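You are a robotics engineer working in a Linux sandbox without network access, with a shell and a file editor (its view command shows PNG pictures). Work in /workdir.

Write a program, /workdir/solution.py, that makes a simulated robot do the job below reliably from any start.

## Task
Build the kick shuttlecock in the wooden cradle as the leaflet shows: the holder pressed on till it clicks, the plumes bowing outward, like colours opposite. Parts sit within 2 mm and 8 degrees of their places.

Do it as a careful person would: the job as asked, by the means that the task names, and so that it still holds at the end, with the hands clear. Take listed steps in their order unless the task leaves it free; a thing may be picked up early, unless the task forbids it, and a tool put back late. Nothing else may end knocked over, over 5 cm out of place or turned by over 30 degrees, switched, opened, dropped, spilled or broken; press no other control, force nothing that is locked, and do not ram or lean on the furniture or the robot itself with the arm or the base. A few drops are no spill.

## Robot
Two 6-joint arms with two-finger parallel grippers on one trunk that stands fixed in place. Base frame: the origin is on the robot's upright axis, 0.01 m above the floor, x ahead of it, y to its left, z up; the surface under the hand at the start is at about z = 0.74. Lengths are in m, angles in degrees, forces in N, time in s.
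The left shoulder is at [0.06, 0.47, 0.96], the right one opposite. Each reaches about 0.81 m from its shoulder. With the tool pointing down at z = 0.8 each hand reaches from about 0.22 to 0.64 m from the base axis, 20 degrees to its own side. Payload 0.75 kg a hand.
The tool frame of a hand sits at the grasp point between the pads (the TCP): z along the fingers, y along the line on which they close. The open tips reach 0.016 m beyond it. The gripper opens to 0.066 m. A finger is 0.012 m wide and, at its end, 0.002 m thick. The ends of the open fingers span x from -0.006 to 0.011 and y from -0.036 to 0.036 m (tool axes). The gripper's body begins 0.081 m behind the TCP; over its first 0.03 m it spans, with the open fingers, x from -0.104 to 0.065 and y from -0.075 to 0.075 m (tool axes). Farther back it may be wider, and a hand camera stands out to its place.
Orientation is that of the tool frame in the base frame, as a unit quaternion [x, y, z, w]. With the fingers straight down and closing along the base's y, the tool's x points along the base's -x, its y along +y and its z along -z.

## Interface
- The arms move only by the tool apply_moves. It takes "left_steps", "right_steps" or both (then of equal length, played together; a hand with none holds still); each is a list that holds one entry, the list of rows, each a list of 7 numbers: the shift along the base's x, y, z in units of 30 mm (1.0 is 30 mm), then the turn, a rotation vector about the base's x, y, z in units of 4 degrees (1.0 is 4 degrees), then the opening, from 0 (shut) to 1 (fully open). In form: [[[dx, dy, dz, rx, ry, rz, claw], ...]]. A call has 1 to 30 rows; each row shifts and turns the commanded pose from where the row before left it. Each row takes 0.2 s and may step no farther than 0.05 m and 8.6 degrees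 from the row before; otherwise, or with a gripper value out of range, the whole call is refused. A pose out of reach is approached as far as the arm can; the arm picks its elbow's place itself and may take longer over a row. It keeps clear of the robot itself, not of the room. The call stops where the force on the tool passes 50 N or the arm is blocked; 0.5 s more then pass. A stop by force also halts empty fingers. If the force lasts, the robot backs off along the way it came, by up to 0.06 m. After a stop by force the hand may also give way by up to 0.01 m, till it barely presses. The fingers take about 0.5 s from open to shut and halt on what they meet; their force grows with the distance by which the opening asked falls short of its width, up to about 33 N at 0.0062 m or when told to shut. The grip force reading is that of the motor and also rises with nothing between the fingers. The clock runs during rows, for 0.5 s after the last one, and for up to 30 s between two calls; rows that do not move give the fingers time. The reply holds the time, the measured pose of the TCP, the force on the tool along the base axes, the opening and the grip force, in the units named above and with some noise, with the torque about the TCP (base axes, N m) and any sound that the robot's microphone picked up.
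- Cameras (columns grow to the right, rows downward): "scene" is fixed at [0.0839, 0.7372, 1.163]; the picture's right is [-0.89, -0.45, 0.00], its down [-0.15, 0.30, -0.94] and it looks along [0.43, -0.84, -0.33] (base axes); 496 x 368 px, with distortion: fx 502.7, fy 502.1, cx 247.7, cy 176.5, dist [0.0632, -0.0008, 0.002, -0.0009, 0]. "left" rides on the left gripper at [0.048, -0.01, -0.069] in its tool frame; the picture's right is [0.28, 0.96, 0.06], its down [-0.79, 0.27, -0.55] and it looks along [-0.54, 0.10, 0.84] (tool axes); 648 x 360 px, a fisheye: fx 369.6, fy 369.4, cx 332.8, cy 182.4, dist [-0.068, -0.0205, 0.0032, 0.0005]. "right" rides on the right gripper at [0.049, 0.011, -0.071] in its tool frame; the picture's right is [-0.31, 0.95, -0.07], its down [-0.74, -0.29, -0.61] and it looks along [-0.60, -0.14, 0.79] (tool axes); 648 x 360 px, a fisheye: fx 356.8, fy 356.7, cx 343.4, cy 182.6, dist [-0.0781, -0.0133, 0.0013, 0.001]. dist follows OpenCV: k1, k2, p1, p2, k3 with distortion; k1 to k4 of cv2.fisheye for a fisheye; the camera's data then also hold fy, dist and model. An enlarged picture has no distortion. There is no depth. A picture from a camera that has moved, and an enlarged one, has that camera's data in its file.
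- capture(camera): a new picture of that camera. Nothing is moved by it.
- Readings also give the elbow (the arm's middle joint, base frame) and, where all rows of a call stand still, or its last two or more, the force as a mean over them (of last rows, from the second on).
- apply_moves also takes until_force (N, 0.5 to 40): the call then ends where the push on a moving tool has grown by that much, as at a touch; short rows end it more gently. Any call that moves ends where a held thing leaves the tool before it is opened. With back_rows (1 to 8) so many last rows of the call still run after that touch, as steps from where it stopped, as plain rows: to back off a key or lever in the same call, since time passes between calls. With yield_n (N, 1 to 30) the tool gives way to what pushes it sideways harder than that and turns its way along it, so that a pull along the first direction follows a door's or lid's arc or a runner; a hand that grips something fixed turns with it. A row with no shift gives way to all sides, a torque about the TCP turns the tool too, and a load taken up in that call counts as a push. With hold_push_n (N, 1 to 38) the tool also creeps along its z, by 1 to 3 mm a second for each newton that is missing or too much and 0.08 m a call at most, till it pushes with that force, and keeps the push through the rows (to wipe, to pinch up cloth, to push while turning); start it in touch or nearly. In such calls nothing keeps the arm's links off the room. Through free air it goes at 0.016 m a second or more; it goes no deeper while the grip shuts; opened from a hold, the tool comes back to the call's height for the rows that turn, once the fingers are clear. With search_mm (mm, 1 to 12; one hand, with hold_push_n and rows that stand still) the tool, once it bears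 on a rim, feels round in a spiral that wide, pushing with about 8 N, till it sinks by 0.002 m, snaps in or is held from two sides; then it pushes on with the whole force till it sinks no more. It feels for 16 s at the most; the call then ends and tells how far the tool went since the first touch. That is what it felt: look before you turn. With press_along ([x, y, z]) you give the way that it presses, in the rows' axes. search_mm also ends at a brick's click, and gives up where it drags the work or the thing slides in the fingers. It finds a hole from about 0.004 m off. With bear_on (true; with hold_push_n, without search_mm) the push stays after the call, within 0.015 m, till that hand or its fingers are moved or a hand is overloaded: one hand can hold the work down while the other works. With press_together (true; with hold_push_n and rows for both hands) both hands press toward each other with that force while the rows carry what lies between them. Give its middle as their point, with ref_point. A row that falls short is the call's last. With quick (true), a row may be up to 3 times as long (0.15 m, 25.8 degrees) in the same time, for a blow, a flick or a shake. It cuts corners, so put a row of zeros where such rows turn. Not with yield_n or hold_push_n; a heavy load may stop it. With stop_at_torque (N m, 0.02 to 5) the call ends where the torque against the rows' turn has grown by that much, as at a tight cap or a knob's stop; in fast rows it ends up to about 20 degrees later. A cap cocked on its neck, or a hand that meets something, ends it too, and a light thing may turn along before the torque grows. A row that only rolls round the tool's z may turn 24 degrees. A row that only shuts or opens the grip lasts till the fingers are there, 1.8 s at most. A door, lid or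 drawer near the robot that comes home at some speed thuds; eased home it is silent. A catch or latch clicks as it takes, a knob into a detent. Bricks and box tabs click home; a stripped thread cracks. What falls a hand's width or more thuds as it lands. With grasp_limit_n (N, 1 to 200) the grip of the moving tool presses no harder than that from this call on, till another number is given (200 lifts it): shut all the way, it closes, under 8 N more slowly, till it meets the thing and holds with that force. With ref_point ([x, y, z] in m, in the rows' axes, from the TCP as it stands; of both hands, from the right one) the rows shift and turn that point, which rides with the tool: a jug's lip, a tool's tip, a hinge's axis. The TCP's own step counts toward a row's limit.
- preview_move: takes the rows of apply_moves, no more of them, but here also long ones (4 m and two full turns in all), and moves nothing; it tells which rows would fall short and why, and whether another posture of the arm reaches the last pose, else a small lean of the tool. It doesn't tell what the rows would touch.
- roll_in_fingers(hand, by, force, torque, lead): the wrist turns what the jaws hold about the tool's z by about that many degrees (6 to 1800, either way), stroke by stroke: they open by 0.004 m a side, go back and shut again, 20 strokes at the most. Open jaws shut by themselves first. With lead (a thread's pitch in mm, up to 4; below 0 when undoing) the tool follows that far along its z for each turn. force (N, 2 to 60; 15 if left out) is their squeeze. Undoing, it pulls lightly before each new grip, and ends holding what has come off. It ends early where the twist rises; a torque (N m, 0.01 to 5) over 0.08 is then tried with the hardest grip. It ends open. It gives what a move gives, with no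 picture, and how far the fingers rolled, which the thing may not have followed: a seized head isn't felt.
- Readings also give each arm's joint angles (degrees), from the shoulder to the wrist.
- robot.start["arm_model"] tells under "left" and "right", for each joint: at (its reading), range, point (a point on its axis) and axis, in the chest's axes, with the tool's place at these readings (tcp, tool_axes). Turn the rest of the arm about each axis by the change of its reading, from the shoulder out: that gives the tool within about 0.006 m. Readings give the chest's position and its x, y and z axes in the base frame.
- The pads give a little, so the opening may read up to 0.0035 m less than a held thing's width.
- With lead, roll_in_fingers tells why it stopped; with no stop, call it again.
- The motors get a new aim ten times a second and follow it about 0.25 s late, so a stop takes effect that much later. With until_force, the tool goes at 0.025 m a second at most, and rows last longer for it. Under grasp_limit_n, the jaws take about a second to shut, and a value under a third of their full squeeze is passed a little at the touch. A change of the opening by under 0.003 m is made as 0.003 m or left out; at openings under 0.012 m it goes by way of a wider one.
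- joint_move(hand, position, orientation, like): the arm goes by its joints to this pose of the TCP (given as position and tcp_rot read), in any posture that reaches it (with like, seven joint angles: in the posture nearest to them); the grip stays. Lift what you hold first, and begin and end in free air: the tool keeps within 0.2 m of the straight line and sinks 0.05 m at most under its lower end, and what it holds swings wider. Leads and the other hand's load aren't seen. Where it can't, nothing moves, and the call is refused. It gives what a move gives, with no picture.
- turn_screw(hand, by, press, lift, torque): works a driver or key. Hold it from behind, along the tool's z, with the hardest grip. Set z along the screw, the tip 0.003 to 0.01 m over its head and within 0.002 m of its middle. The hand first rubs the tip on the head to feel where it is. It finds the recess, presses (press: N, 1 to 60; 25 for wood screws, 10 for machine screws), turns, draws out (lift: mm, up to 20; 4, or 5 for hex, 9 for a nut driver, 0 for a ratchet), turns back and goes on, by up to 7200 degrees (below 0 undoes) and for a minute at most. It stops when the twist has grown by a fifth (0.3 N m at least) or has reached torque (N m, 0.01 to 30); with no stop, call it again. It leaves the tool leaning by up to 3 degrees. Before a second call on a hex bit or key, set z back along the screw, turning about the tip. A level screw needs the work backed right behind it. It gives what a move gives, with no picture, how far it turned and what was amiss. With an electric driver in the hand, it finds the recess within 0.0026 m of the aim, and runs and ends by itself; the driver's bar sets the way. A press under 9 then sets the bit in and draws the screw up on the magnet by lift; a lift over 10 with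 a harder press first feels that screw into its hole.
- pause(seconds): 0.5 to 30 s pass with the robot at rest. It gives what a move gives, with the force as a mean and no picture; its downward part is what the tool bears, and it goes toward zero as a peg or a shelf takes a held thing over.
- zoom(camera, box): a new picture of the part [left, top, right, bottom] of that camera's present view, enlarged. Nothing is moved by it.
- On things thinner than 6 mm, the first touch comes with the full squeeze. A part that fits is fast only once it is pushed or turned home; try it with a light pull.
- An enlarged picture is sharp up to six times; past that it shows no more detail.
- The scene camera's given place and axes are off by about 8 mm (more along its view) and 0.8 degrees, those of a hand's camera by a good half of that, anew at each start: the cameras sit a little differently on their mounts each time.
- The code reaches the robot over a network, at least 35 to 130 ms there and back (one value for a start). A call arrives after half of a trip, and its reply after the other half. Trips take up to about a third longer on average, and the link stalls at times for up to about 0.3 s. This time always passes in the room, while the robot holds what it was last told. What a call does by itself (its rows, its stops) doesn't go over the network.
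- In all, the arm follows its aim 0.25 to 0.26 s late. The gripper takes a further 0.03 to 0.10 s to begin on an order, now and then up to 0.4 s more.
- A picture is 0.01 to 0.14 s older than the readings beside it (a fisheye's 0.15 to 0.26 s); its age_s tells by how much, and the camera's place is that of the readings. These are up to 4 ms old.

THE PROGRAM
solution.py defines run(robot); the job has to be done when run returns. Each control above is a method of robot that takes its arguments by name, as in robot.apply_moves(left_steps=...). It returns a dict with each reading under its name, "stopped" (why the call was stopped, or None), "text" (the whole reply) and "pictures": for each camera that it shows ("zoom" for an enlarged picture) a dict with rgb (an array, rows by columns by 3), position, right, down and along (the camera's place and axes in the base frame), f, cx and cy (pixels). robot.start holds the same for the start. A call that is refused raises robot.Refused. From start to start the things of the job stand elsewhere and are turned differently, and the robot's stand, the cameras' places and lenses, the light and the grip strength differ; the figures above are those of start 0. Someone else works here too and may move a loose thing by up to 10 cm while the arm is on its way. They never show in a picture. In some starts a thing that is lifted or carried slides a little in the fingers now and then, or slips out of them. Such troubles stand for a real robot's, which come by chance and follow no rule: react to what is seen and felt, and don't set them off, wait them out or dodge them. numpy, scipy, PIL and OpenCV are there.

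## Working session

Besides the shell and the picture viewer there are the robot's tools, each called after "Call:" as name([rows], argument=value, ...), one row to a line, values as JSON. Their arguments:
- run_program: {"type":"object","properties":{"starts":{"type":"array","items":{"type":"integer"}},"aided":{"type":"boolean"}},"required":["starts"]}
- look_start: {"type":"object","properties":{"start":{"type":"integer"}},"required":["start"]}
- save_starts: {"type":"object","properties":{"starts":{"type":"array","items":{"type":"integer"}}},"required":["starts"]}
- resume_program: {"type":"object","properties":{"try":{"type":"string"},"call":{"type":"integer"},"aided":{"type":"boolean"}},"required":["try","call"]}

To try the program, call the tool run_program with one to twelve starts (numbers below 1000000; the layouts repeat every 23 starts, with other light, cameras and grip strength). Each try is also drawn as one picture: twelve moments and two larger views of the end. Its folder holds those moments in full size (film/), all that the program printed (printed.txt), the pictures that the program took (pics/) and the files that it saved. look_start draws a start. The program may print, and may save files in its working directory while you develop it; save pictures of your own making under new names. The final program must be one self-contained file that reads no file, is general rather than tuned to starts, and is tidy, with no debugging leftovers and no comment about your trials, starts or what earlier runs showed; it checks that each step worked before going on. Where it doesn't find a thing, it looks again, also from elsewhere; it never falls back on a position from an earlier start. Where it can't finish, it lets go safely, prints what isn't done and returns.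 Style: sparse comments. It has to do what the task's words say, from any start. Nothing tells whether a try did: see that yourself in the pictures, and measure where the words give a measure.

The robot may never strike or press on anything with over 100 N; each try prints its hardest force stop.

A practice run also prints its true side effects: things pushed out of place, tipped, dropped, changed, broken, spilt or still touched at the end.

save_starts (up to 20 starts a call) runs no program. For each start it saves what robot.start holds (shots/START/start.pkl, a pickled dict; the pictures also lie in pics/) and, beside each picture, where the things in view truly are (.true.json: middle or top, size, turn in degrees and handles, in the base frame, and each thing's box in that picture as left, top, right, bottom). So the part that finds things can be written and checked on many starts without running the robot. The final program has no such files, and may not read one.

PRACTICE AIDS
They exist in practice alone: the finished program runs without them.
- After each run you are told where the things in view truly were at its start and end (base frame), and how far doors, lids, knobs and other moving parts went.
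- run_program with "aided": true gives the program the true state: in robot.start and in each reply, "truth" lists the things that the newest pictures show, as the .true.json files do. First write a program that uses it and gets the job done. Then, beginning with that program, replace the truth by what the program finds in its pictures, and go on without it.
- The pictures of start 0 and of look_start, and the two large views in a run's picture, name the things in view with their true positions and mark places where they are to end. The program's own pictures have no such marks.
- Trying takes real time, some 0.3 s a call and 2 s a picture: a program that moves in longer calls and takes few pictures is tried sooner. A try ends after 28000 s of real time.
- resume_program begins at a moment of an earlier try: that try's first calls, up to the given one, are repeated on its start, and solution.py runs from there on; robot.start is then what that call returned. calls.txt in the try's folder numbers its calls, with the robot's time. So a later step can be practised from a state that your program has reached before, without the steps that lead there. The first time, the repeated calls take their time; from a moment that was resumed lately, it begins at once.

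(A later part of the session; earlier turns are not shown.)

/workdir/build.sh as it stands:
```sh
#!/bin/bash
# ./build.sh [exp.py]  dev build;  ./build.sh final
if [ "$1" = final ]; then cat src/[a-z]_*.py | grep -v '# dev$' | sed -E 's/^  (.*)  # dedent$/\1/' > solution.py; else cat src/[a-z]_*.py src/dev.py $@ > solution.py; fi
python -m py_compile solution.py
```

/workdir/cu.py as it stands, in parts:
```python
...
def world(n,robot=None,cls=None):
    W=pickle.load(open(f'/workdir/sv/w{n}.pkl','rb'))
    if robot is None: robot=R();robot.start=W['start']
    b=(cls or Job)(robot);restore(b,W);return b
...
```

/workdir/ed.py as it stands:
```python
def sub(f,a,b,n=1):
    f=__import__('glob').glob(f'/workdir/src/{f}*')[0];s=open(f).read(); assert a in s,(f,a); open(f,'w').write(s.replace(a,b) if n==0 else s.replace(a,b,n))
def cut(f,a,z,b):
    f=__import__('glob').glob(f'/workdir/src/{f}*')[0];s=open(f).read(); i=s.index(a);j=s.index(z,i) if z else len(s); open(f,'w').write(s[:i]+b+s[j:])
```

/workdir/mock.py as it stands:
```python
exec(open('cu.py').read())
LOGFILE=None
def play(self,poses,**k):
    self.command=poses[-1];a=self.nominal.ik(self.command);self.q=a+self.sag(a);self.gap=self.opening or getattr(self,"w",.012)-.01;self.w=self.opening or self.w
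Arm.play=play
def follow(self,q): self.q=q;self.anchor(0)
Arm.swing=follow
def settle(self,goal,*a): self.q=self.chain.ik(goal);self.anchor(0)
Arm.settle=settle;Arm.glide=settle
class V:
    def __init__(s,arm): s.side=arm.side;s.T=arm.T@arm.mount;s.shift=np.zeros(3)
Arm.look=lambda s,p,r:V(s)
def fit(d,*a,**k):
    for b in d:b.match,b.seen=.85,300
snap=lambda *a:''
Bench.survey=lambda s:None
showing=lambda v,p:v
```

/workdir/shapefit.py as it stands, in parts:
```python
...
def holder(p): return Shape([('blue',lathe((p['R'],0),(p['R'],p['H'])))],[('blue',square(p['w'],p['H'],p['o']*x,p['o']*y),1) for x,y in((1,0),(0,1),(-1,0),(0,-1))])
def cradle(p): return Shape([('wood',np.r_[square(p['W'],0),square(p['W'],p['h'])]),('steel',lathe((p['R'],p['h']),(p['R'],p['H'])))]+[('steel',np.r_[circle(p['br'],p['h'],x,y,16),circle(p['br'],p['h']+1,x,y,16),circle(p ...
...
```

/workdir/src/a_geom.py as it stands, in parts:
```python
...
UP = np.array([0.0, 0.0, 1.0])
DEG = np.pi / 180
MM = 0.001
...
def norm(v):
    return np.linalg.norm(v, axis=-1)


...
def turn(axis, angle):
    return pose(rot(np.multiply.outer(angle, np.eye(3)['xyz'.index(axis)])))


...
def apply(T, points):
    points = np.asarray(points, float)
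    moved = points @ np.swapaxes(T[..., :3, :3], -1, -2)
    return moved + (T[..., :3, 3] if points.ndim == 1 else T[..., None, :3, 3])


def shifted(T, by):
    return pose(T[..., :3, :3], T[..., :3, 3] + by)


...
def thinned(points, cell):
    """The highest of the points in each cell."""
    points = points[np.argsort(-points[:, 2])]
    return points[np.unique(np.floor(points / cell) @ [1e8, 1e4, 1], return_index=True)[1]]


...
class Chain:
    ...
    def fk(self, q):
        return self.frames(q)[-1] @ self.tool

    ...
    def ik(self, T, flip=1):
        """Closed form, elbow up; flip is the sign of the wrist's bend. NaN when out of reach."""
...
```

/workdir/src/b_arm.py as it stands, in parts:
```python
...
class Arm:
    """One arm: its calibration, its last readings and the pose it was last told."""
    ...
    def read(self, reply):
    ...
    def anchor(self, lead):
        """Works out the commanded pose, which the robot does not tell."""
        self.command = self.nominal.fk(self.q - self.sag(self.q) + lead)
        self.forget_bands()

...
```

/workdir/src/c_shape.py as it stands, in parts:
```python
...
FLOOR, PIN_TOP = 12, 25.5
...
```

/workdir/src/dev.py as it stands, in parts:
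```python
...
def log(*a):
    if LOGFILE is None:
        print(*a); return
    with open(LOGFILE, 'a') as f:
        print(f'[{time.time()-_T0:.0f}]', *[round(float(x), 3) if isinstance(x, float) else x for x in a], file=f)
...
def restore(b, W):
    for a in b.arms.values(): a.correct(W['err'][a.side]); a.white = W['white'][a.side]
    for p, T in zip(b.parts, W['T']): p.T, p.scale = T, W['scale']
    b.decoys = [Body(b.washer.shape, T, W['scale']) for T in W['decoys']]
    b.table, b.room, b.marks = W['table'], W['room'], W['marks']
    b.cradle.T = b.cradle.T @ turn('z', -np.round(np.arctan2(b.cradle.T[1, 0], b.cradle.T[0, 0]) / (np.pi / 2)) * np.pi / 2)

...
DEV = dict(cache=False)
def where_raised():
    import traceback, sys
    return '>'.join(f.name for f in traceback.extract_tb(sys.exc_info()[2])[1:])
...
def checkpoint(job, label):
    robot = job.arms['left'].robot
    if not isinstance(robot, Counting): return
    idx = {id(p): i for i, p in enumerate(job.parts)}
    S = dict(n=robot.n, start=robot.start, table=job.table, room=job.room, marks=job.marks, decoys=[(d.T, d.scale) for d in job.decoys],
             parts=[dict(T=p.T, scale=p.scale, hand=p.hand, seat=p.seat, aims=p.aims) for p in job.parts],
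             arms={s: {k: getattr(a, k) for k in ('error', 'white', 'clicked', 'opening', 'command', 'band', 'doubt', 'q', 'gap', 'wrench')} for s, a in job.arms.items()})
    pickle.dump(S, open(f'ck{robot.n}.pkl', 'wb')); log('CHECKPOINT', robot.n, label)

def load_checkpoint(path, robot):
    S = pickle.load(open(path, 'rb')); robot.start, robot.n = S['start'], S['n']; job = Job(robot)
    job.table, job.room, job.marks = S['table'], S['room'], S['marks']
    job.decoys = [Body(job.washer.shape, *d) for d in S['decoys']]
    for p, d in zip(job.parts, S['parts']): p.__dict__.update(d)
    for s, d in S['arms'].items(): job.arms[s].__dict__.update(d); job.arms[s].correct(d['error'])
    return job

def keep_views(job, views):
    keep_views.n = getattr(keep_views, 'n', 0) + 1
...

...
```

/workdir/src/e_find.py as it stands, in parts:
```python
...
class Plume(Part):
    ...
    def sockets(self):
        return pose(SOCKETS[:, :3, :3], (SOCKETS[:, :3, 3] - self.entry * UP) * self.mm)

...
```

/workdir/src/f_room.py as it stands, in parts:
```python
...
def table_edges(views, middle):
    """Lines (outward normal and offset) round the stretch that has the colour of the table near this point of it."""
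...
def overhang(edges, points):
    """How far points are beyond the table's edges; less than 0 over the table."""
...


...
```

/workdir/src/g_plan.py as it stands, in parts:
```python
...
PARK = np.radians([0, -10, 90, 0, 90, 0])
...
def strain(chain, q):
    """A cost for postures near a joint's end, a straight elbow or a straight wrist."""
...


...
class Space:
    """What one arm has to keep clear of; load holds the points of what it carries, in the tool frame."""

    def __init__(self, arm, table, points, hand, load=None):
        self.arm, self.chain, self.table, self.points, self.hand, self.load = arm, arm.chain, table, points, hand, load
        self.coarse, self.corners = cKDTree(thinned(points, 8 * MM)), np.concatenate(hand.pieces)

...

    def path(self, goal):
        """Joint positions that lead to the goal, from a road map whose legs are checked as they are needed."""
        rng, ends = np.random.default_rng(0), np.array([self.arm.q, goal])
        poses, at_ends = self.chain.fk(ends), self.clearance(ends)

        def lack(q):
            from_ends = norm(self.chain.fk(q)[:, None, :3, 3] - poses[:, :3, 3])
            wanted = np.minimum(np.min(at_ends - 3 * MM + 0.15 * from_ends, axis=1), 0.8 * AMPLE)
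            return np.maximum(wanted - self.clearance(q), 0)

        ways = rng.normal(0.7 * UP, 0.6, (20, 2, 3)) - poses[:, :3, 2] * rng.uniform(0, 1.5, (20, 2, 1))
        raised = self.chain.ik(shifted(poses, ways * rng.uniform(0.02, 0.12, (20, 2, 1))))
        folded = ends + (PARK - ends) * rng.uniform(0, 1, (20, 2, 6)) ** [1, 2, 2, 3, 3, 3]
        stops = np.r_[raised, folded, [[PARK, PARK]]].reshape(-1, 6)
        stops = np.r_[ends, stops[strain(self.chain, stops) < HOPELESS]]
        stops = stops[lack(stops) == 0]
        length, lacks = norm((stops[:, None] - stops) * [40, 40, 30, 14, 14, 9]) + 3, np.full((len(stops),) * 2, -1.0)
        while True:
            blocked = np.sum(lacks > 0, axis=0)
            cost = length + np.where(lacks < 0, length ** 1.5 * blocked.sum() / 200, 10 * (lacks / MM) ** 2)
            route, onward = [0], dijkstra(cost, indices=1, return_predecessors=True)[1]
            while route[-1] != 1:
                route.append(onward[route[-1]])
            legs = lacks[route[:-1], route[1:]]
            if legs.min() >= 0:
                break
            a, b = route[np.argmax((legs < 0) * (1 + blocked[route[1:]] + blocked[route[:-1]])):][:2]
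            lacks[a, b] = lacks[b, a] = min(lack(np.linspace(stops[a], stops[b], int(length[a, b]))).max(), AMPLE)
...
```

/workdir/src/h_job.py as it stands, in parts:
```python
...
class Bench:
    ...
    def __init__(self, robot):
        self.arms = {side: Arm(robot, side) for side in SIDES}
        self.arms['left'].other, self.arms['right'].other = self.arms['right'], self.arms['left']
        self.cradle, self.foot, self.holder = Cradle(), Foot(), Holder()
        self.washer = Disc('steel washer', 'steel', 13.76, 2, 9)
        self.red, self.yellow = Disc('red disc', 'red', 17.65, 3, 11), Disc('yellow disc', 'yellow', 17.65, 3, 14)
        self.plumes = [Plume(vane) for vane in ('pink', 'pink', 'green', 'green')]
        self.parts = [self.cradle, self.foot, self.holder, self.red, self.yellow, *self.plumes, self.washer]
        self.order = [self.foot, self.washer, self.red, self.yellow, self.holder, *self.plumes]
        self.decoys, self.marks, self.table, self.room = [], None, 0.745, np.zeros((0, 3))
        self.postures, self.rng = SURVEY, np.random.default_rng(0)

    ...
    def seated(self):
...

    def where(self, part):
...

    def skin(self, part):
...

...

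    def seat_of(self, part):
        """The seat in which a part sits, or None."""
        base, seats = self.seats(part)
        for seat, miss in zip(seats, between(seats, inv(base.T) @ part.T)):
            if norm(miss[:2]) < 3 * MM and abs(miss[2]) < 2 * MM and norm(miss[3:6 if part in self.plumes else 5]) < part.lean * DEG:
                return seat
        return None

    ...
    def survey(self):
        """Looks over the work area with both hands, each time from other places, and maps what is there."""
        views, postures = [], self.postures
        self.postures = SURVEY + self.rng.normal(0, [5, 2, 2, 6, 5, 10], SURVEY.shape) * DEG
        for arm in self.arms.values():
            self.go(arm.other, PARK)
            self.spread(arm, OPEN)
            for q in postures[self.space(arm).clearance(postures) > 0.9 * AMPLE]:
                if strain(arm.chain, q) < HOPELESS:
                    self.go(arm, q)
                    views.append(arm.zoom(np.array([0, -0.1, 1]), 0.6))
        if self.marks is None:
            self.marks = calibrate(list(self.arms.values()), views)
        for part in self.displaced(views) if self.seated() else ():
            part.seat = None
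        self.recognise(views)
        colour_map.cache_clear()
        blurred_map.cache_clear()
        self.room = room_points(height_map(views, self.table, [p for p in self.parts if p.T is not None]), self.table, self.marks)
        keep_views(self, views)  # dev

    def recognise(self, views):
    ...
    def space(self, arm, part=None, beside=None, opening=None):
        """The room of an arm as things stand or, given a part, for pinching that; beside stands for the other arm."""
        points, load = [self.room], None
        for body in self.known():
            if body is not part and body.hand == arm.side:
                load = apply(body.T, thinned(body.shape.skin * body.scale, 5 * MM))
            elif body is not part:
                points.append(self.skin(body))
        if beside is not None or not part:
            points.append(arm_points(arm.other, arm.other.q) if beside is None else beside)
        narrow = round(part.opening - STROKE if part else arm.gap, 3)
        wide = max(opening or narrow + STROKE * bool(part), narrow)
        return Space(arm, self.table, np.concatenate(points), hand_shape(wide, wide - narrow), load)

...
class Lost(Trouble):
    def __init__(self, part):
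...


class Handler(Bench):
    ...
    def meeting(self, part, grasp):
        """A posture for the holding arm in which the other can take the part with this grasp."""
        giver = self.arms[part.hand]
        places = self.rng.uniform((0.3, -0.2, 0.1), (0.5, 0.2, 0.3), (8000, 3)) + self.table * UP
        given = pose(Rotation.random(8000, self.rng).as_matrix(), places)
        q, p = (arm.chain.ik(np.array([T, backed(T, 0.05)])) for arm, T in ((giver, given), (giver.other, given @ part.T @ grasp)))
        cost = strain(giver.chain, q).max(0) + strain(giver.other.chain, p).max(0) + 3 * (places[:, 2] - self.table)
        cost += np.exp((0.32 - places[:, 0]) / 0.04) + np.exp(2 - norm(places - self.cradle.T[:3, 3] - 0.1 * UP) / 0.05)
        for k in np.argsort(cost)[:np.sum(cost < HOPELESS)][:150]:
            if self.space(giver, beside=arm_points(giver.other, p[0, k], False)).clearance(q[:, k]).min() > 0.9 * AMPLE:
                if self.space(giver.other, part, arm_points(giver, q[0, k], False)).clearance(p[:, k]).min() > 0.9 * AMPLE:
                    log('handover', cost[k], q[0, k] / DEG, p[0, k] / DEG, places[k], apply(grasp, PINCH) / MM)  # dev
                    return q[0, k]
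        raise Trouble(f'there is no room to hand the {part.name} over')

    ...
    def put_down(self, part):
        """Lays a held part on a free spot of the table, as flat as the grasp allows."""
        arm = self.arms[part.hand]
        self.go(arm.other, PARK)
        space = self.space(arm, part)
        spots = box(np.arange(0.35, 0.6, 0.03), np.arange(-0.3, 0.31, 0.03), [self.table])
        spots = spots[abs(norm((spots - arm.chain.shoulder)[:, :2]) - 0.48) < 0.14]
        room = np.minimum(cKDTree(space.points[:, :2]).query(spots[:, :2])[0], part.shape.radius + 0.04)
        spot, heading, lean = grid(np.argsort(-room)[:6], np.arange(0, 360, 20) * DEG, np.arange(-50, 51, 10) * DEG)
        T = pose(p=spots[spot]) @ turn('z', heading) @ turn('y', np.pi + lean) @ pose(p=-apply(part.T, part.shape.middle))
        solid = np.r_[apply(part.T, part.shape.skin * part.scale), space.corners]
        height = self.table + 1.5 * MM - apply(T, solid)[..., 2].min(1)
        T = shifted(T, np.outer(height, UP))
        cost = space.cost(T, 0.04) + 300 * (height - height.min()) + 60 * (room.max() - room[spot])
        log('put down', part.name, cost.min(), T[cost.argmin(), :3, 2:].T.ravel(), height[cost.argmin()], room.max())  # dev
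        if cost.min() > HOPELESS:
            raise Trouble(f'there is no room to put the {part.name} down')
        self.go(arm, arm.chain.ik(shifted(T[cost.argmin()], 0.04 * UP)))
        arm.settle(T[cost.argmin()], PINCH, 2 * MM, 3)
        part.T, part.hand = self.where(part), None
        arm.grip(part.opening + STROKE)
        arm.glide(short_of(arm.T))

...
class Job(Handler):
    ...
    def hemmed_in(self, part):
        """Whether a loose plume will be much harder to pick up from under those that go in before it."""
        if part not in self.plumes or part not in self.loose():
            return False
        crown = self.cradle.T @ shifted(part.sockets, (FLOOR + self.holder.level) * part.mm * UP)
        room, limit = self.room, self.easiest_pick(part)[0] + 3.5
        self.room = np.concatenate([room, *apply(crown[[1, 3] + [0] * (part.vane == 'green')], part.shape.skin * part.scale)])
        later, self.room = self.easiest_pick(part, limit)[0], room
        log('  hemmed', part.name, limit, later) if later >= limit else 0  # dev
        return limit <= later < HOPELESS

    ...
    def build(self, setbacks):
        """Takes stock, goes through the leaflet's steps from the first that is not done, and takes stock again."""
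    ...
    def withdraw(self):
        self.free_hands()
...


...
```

View /tmp/m.png

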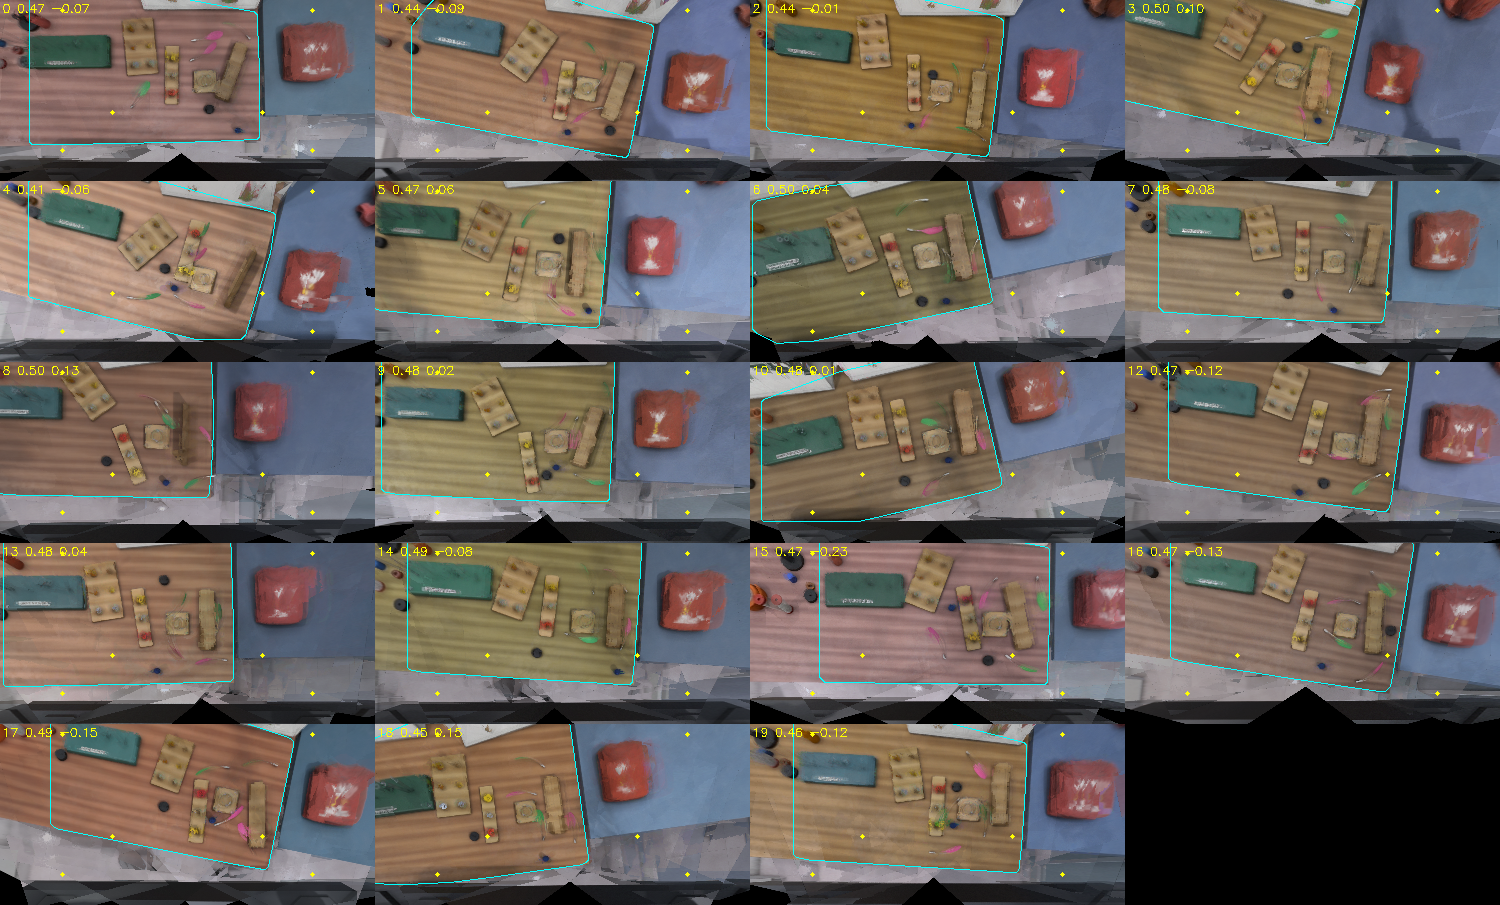

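```bash
cd /workdir && cat > /tmp/e.py <<'E'
from ed import *
sub('g_', '''    def __init__(self, arm, table, points, hand, load=None):
        self.arm, self.chain, self.table, self.points, self.hand, self.load = arm, arm.chain, table, points, hand, load
''', '''    def __init__(self, arm, table, edges, points, hand, load):
        self.arm, self.chain, self.table, self.edges = arm, arm.chain, table, edges
        self.points, self.hand, self.load = points, hand, load
''')
sub('g_', '''    def path(self, goal):
''', '''    def exposure(self, q):
        """A cost for carrying the load where it would miss the table if it fell, or as low as thin things that the map misses."""
        load = apply(self.chain.fk(q), thinned(self.load, 0.04))
        return np.clip(overhang(self.edges, load.mean(-2)) / 0.02 + 5, 0, 6) + np.maximum(self.table + 0.1 - load[..., 2].min(-1), 0) / 0.01

    def path(self, goal):
''')
sub('g_', '''        stops = np.r_[raised, folded, [[PARK, PARK]]].reshape(-1, 6)
''', '''        midway = ends + (ends[::-1] - ends) * rng.uniform(0, 0.5, (20, 2, 1)) + rng.normal([5, -10, 0, 0, 0, 0], 15, (20, 2, 6)) * DEG
        stops = np.r_[raised, folded, midway[:0 if self.load is None else None], [[PARK, PARK]]].reshape(-1, 6)
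''')
sub('g_', '''        while True:
            blocked = np.sum(lacks > 0, axis=0)
            cost = length + np.where(''', '''        risk = 0 if self.load is None else self.exposure(np.linspace(stops[:, None], stops, 11)[1::2]).mean(0)
        while True:
            blocked = np.sum(lacks > 0, axis=0)
            cost = length * (1 + risk) + np.where(''')
sub('h_', "return Space(arm, self.table, np.concatenate(points)", "return Space(arm, self.table, self.edges, np.concatenate(points)")
sub('h_', "        self.decoys, self.marks, self.table, self.room = [], None, 0.745, np.zeros((0, 3))\n", "        self.decoys, self.marks, self.table, self.edges, self.room = [], None, 0.745, None, np.zeros((0, 3))\n")
sub('h_', "        keep_views(self, views)  # dev\n", "        self.edges = table_edges(views, self.cradle.T[:3, 3])\n        keep_views(self, views)  # dev\n")
sub('h_', "cost += np.exp((0.32 - places[:, 0]) / 0.04) + np.exp(", "cost += np.exp(2.5 + overhang(self.edges, places) / 0.04) + np.exp(")
cut('h_', "        space = self.space(arm, part)\n        spots =", "        log('put down'", '''        space, skin = self.space(arm, part, self.crown(range(4))), apply(part.T, thinned(part.shape.skin * part.scale, 0.01))
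        x, y, heading, lean = self.rng.uniform((0.25, -0.4, 0, -50 * DEG), (0.6, 0.4, 2 * np.pi, 50 * DEG), (20000, 4)).T
        T = turn('z', heading) @ turn('y', np.pi + lean)
        solid = np.r_[apply(part.T, np.concatenate(part.shape.pieces) * part.scale), space.corners]
        height = self.table + 1.5 * MM - reduce(np.minimum, (T[:, 2, :3] @ corner for corner in solid))
        T = shifted(T, np.c_[x, y, height])
        laid = apply(T, skin)[..., :2]
        room = np.minimum(cKDTree(space.coarse.data[:, :2]).query(laid, distance_upper_bound=0.04)[0], -overhang(self.edges, laid) / 2).min(1)
        cost = 300 * (height - height.min()) + np.exp(2.5 - room / 0.01) + 3 * strain(arm.chain, arm.chain.ik(T))
        best = np.argsort(cost)[:300]
        T, cost = T[best], cost[best] + space.cost(T[best], 0.04)
''')
sub('h_', "height[cost.argmin()], room.max())", "height[best][cost.argmin()] - self.table, room[best][cost.argmin()])")
sub('h_', '''        crown = self.cradle.T @ shifted(part.sockets, (FLOOR + self.holder.level) * part.mm * UP)
''', '')
sub('h_', "np.concatenate([room, *apply(crown[[1, 3] + [0] * (part.vane == 'green')], part.shape.skin * part.scale)])", "np.r_[room, self.crown([1, 3] + [0] * (part.vane == 'green'))]")
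sub('h_', '''    def seat_of(self, part):
''', '''    def crown(self, sockets):
        """The points that plumes will take up in these sockets."""
        plume = self.plumes[0]
        poses = self.cradle.T @ shifted(plume.sockets[sockets], (FLOOR + self.holder.level) * plume.mm * UP)
        return apply(poses, plume.shape.skin * plume.scale).reshape(-1, 3)

    def seat_of(self, part):
''')
sub('dev', "    b.table, b.room, b.marks = W['table'], W['room'], W['marks']\n", "    b.table, b.room, b.marks, b.edges = W['table'], W['room'], W['marks'], W.get('edges')\n")
sub('dev', "table=job.table, room", "table=job.table, edges=job.edges, room")
sub('dev', "    job.table, job.room, job.marks = S['table'], S['room'], S['marks']\n", "    job.table, job.room, job.marks, job.edges = S['table'], S['room'], S['marks'], S.get('edges')\n    if job.edges is None and S['parts'][0]['T'] is not None:\n        C = S['parts'][0]['T']; job.edges = np.array([(*-C[:2, k], C[:2, k] @ C[:2, 3] - 0.22) for k in (0, 1)])\n")
E
cat ed.py; PYTHONPATH=. python /tmp/e.py; ./build.sh; grep -n "def put_down" -A26 src/h_job.py
cat > t79.py <<'E'
exec(open('mock.py').read())
import re,os
if os.environ.get('OFF'): Space.exposure=lambda s,q:0*q[...,0]
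for n in sys.argv[1:]:
    b=world(n);DEV['known']=True;t=time.time();LOGFILE=f'/tmp/t36_{n}.log';open(LOGFILE,'w');msg='';S=[]
    def follow(self,q):
        for p in b.parts:
            if p.hand==self.side:
                k=int(norm((q-self.q)*[40,40,30,14,14,9]))+2;P=apply(self.chain.fk(np.linspace(self.q,q,k))@p.T,p.shape.skin[::9]*p.scale)
                S.extend(np.c_[overhang(b.edges,P.mean(1)),P[...,2].min(1)-b.table])
        self.q=q;self.anchor(0)
    Arm.swing=follow
    try: b.build(0);b.withdraw()
    except Trouble as e: msg=f'{e} {where_raised()}'
    L=open(LOGFILE).read();S=np.array(S)
    print(n,len(b.seated()),f'{time.time()-t:.0f}s',[round(float(x),1) for x in re.findall(r'pick \w+ plume \w+ ([\d.]+)',L)],'ho',L.count("handover"),'paths',[round(float(x)) for x in re.findall(r'path \w+ \d+ (-[1-9][\d.]+)',L)],'len',len(S),'off',np.sum(S[:,0]>0),'near',np.sum(S[:,0]>-.05),'low',np.sum(S[:,1]<.07),msg,*re.findall(r'put down.*',L),flush=True)
import resource;print(resource.getrusage(0).ru_maxrss//1024,'MB')
E
(OFF=1 OMP_NUM_THREADS=1 timeout 560 python t79.py 10 13 18 3 > /tmp/a.txt 2>&1 &
OMP_NUM_THREADS=1 timeout 560 python t79.py 3 18 13 10 > /tmp/b.txt 2>&1; wait); cut -c1-260 /tmp/a.txt /tmp/b.txt | tail -40
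```

```text
def sub(f,a,b,n=1):
    f=__import__('glob').glob(f'/workdir/src/{f}*')[0];s=open(f).read(); assert a in s,(f,a); open(f,'w').write(s.replace(a,b) if n==0 else s.replace(a,b,n))
def cut(f,a,z,b):
    f=__import__('glob').glob(f'/workdir/src/{f}*')[0];s=open(f).read(); i=s.index(a);j=s.index(z,i) if z else len(s); open(f,'w').write(s[:i]+b+s[j:])
361:    def put_down(self, part):
362-        """Lays a held part on a free spot of the table, as flat as the grasp allows."""
363-        arm = self.arms[part.hand]
364-        self.go(arm.other, PARK)
365-        space, skin = self.space(arm, part, self.crown(range(4))), apply(part.T, thinned(part.shape.skin * part.scale, 0.01))
366-        x, y, heading, lean = self.rng.uniform((0.25, -0.4, 0, -50 * DEG), (0.6, 0.4, 2 * np.pi, 50 * DEG), (20000, 4)).T
367-        T = turn('z', heading) @ turn('y', np.pi + lean)
368-        solid = np.r_[apply(part.T, np.concatenate(part.shape.pieces) * part.scale), space.corners]
369-        height = self.table + 1.5 * MM - reduce(np.minimum, (T[:, 2, :3] @ corner for corner in solid))
370-        T = shifted(T, np.c_[x, y, height])
371-        laid = apply(T, skin)[..., :2]
372-        room = np.minimum(cKDTree(space.coarse.data[:, :2]).query(laid, distance_upper_bound=0.04)[0], -overhang(self.edges, laid) / 2).min(1)
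373-        cost = 300 * (height - height.min()) + np.exp(2.5 - room / 0.01) + 3 * strain(arm.chain, arm.chain.ik(T))
374-        best = np.argsort(cost)[:300]
375-        T, cost = T[best], cost[best] + space.cost(T[best], 0.04)
376-        log('put down', part.name, cost.min(), T[cost.argmin(), :3, 2:].T.ravel(), height[best][cost.argmin()] - self.table, room[best][cost.argmin()])  # dev
377-        if cost.min() > HOPELESS:
378-            raise Trouble(f'there is no room to put the {part.name} down')
379-        self.go(arm, arm.chain.ik(shifted(T[cost.argmin()], 0.04 * UP)))
380-        arm.settle(T[cost.argmin()], PINCH, 2 * MM, 3)
381-        part.T, part.hand = self.where(part), None
382-        arm.grip(part.opening + STROKE)
383-        arm.glide(short_of(arm.T))
384-
385-    def free_hands(self, keep=()):
386-        """Gets the hands clear of things; a part that is still held is looked at anew if it is one to keep, else put down."""
387-        held = {self.arms[p.hand]: p for p in self.parts if p.hand}
10 9 92s [2.4, 0.8, 4.7, 3.2, 5.4] ho 3 paths [-1, -1, -1] len 518 off 0 near 1 low 219  put down green plume 1.522 [ 0.07  0.45 -0.89  0.28  0.11  0.78] 0.02 0.03
13 9 98s [0.5, 2.8, 2.0, 4.1] ho 2 paths [-3] len 475 off 0 near 11 low 302 
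18 9 68s [1.3, 4.7, 4.2, 6.3] ho 4 paths [-1] len 546 off 0 near 13 low 194 
3 9 92s [2.0, 0.9, 3.8, 3.8, 15.8] ho 2 paths [-2, -2] len 486 off 0 near 0 low 240  put down green plume 0.701 [ 0.16  0.44 -0.88  0.46  0.37  0.78] 0.022 0.065
555 MB
3 9 91s [2.0, 0.9, 3.8, 3.8, 15.8] ho 2 paths [-2, -2] len 586 off 0 near 0 low 42  put down green plume 0.701 [ 0.16  0.44 -0.88  0.46  0.37  0.78] 0.022 0.065
18 9 67s [1.3, 4.7, 4.2, 6.3] ho 4 paths [-1] len 637 off 0 near 5 low 40 
13 9 103s [0.5, 2.8, 2.0, 4.1, 2.7, 0.5, 2.8, 2.0, 4.1] ho 4 paths [-3, -3] len 609 off 0 near 0 low 48  put down green plume 0.361 [ 0.21  0.61 -0.77  0.4   0.37  0.77] 0.02 0.06
10 9 94s [2.4, 0.8, 4.7, 3.2, 5.4] ho 3 paths [-1, -1, -1] len 622 off 0 near 1 low 45  put down green plume 1.522 [ 0.07  0.45 -0.89  0.28  0.11  0.78] 0.02 0.03
554 MB
```

```bash
cd /workdir && ls && wc -l src/*
```

```text
__pycache__
build.sh
cu.py
ed.py
exp
lib.py
mock.py
mont.py
offs.py
old
pics
plot.py
resume.txt
row.py
runs
shapefit.py
shots
solution.py
src
start0
sv
t12.py
t14.py
t15.py
t16.py
t17.py
t18.py
t19.py
t20.py
t21.py
t22.py
t23.py
t24.py
t25.py
t26.py
t27.py
t28.py
t29.py
t30.py
t31.py
t32.py
t33.py
t34.py
t35.py
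t36.py
t37.py
t38.py
t39.py
t40.py
t41.py
t42.py
t43.py
t44.py
t45.py
t46.py
t47.py
t48.py
t49.py
t50.py
t51.py
t52.py
t53.py
t54.py
t55.py
t56.py
t57.py
t58.py
t59.py
t6.py
t60.py
t61.py
t62.py
t63.py
t64.py
t65.py
t66.py
t67.py
t68.py
t69.py
t70.py
t71.py
t72.py
t73.py
t74.py
t75.py
t76.py
t77.py
t78.py
t79.py
tr.py
v
   171 src/a_geom.py
   372 src/b_arm.py
   117 src/c_shape.py
   190 src/d_fit.py
   120 src/dev.py
   270 src/e_find.py
    99 src/f_room.py
   196 src/g_plan.py
   614 src/h_job.py
  2149 total
```

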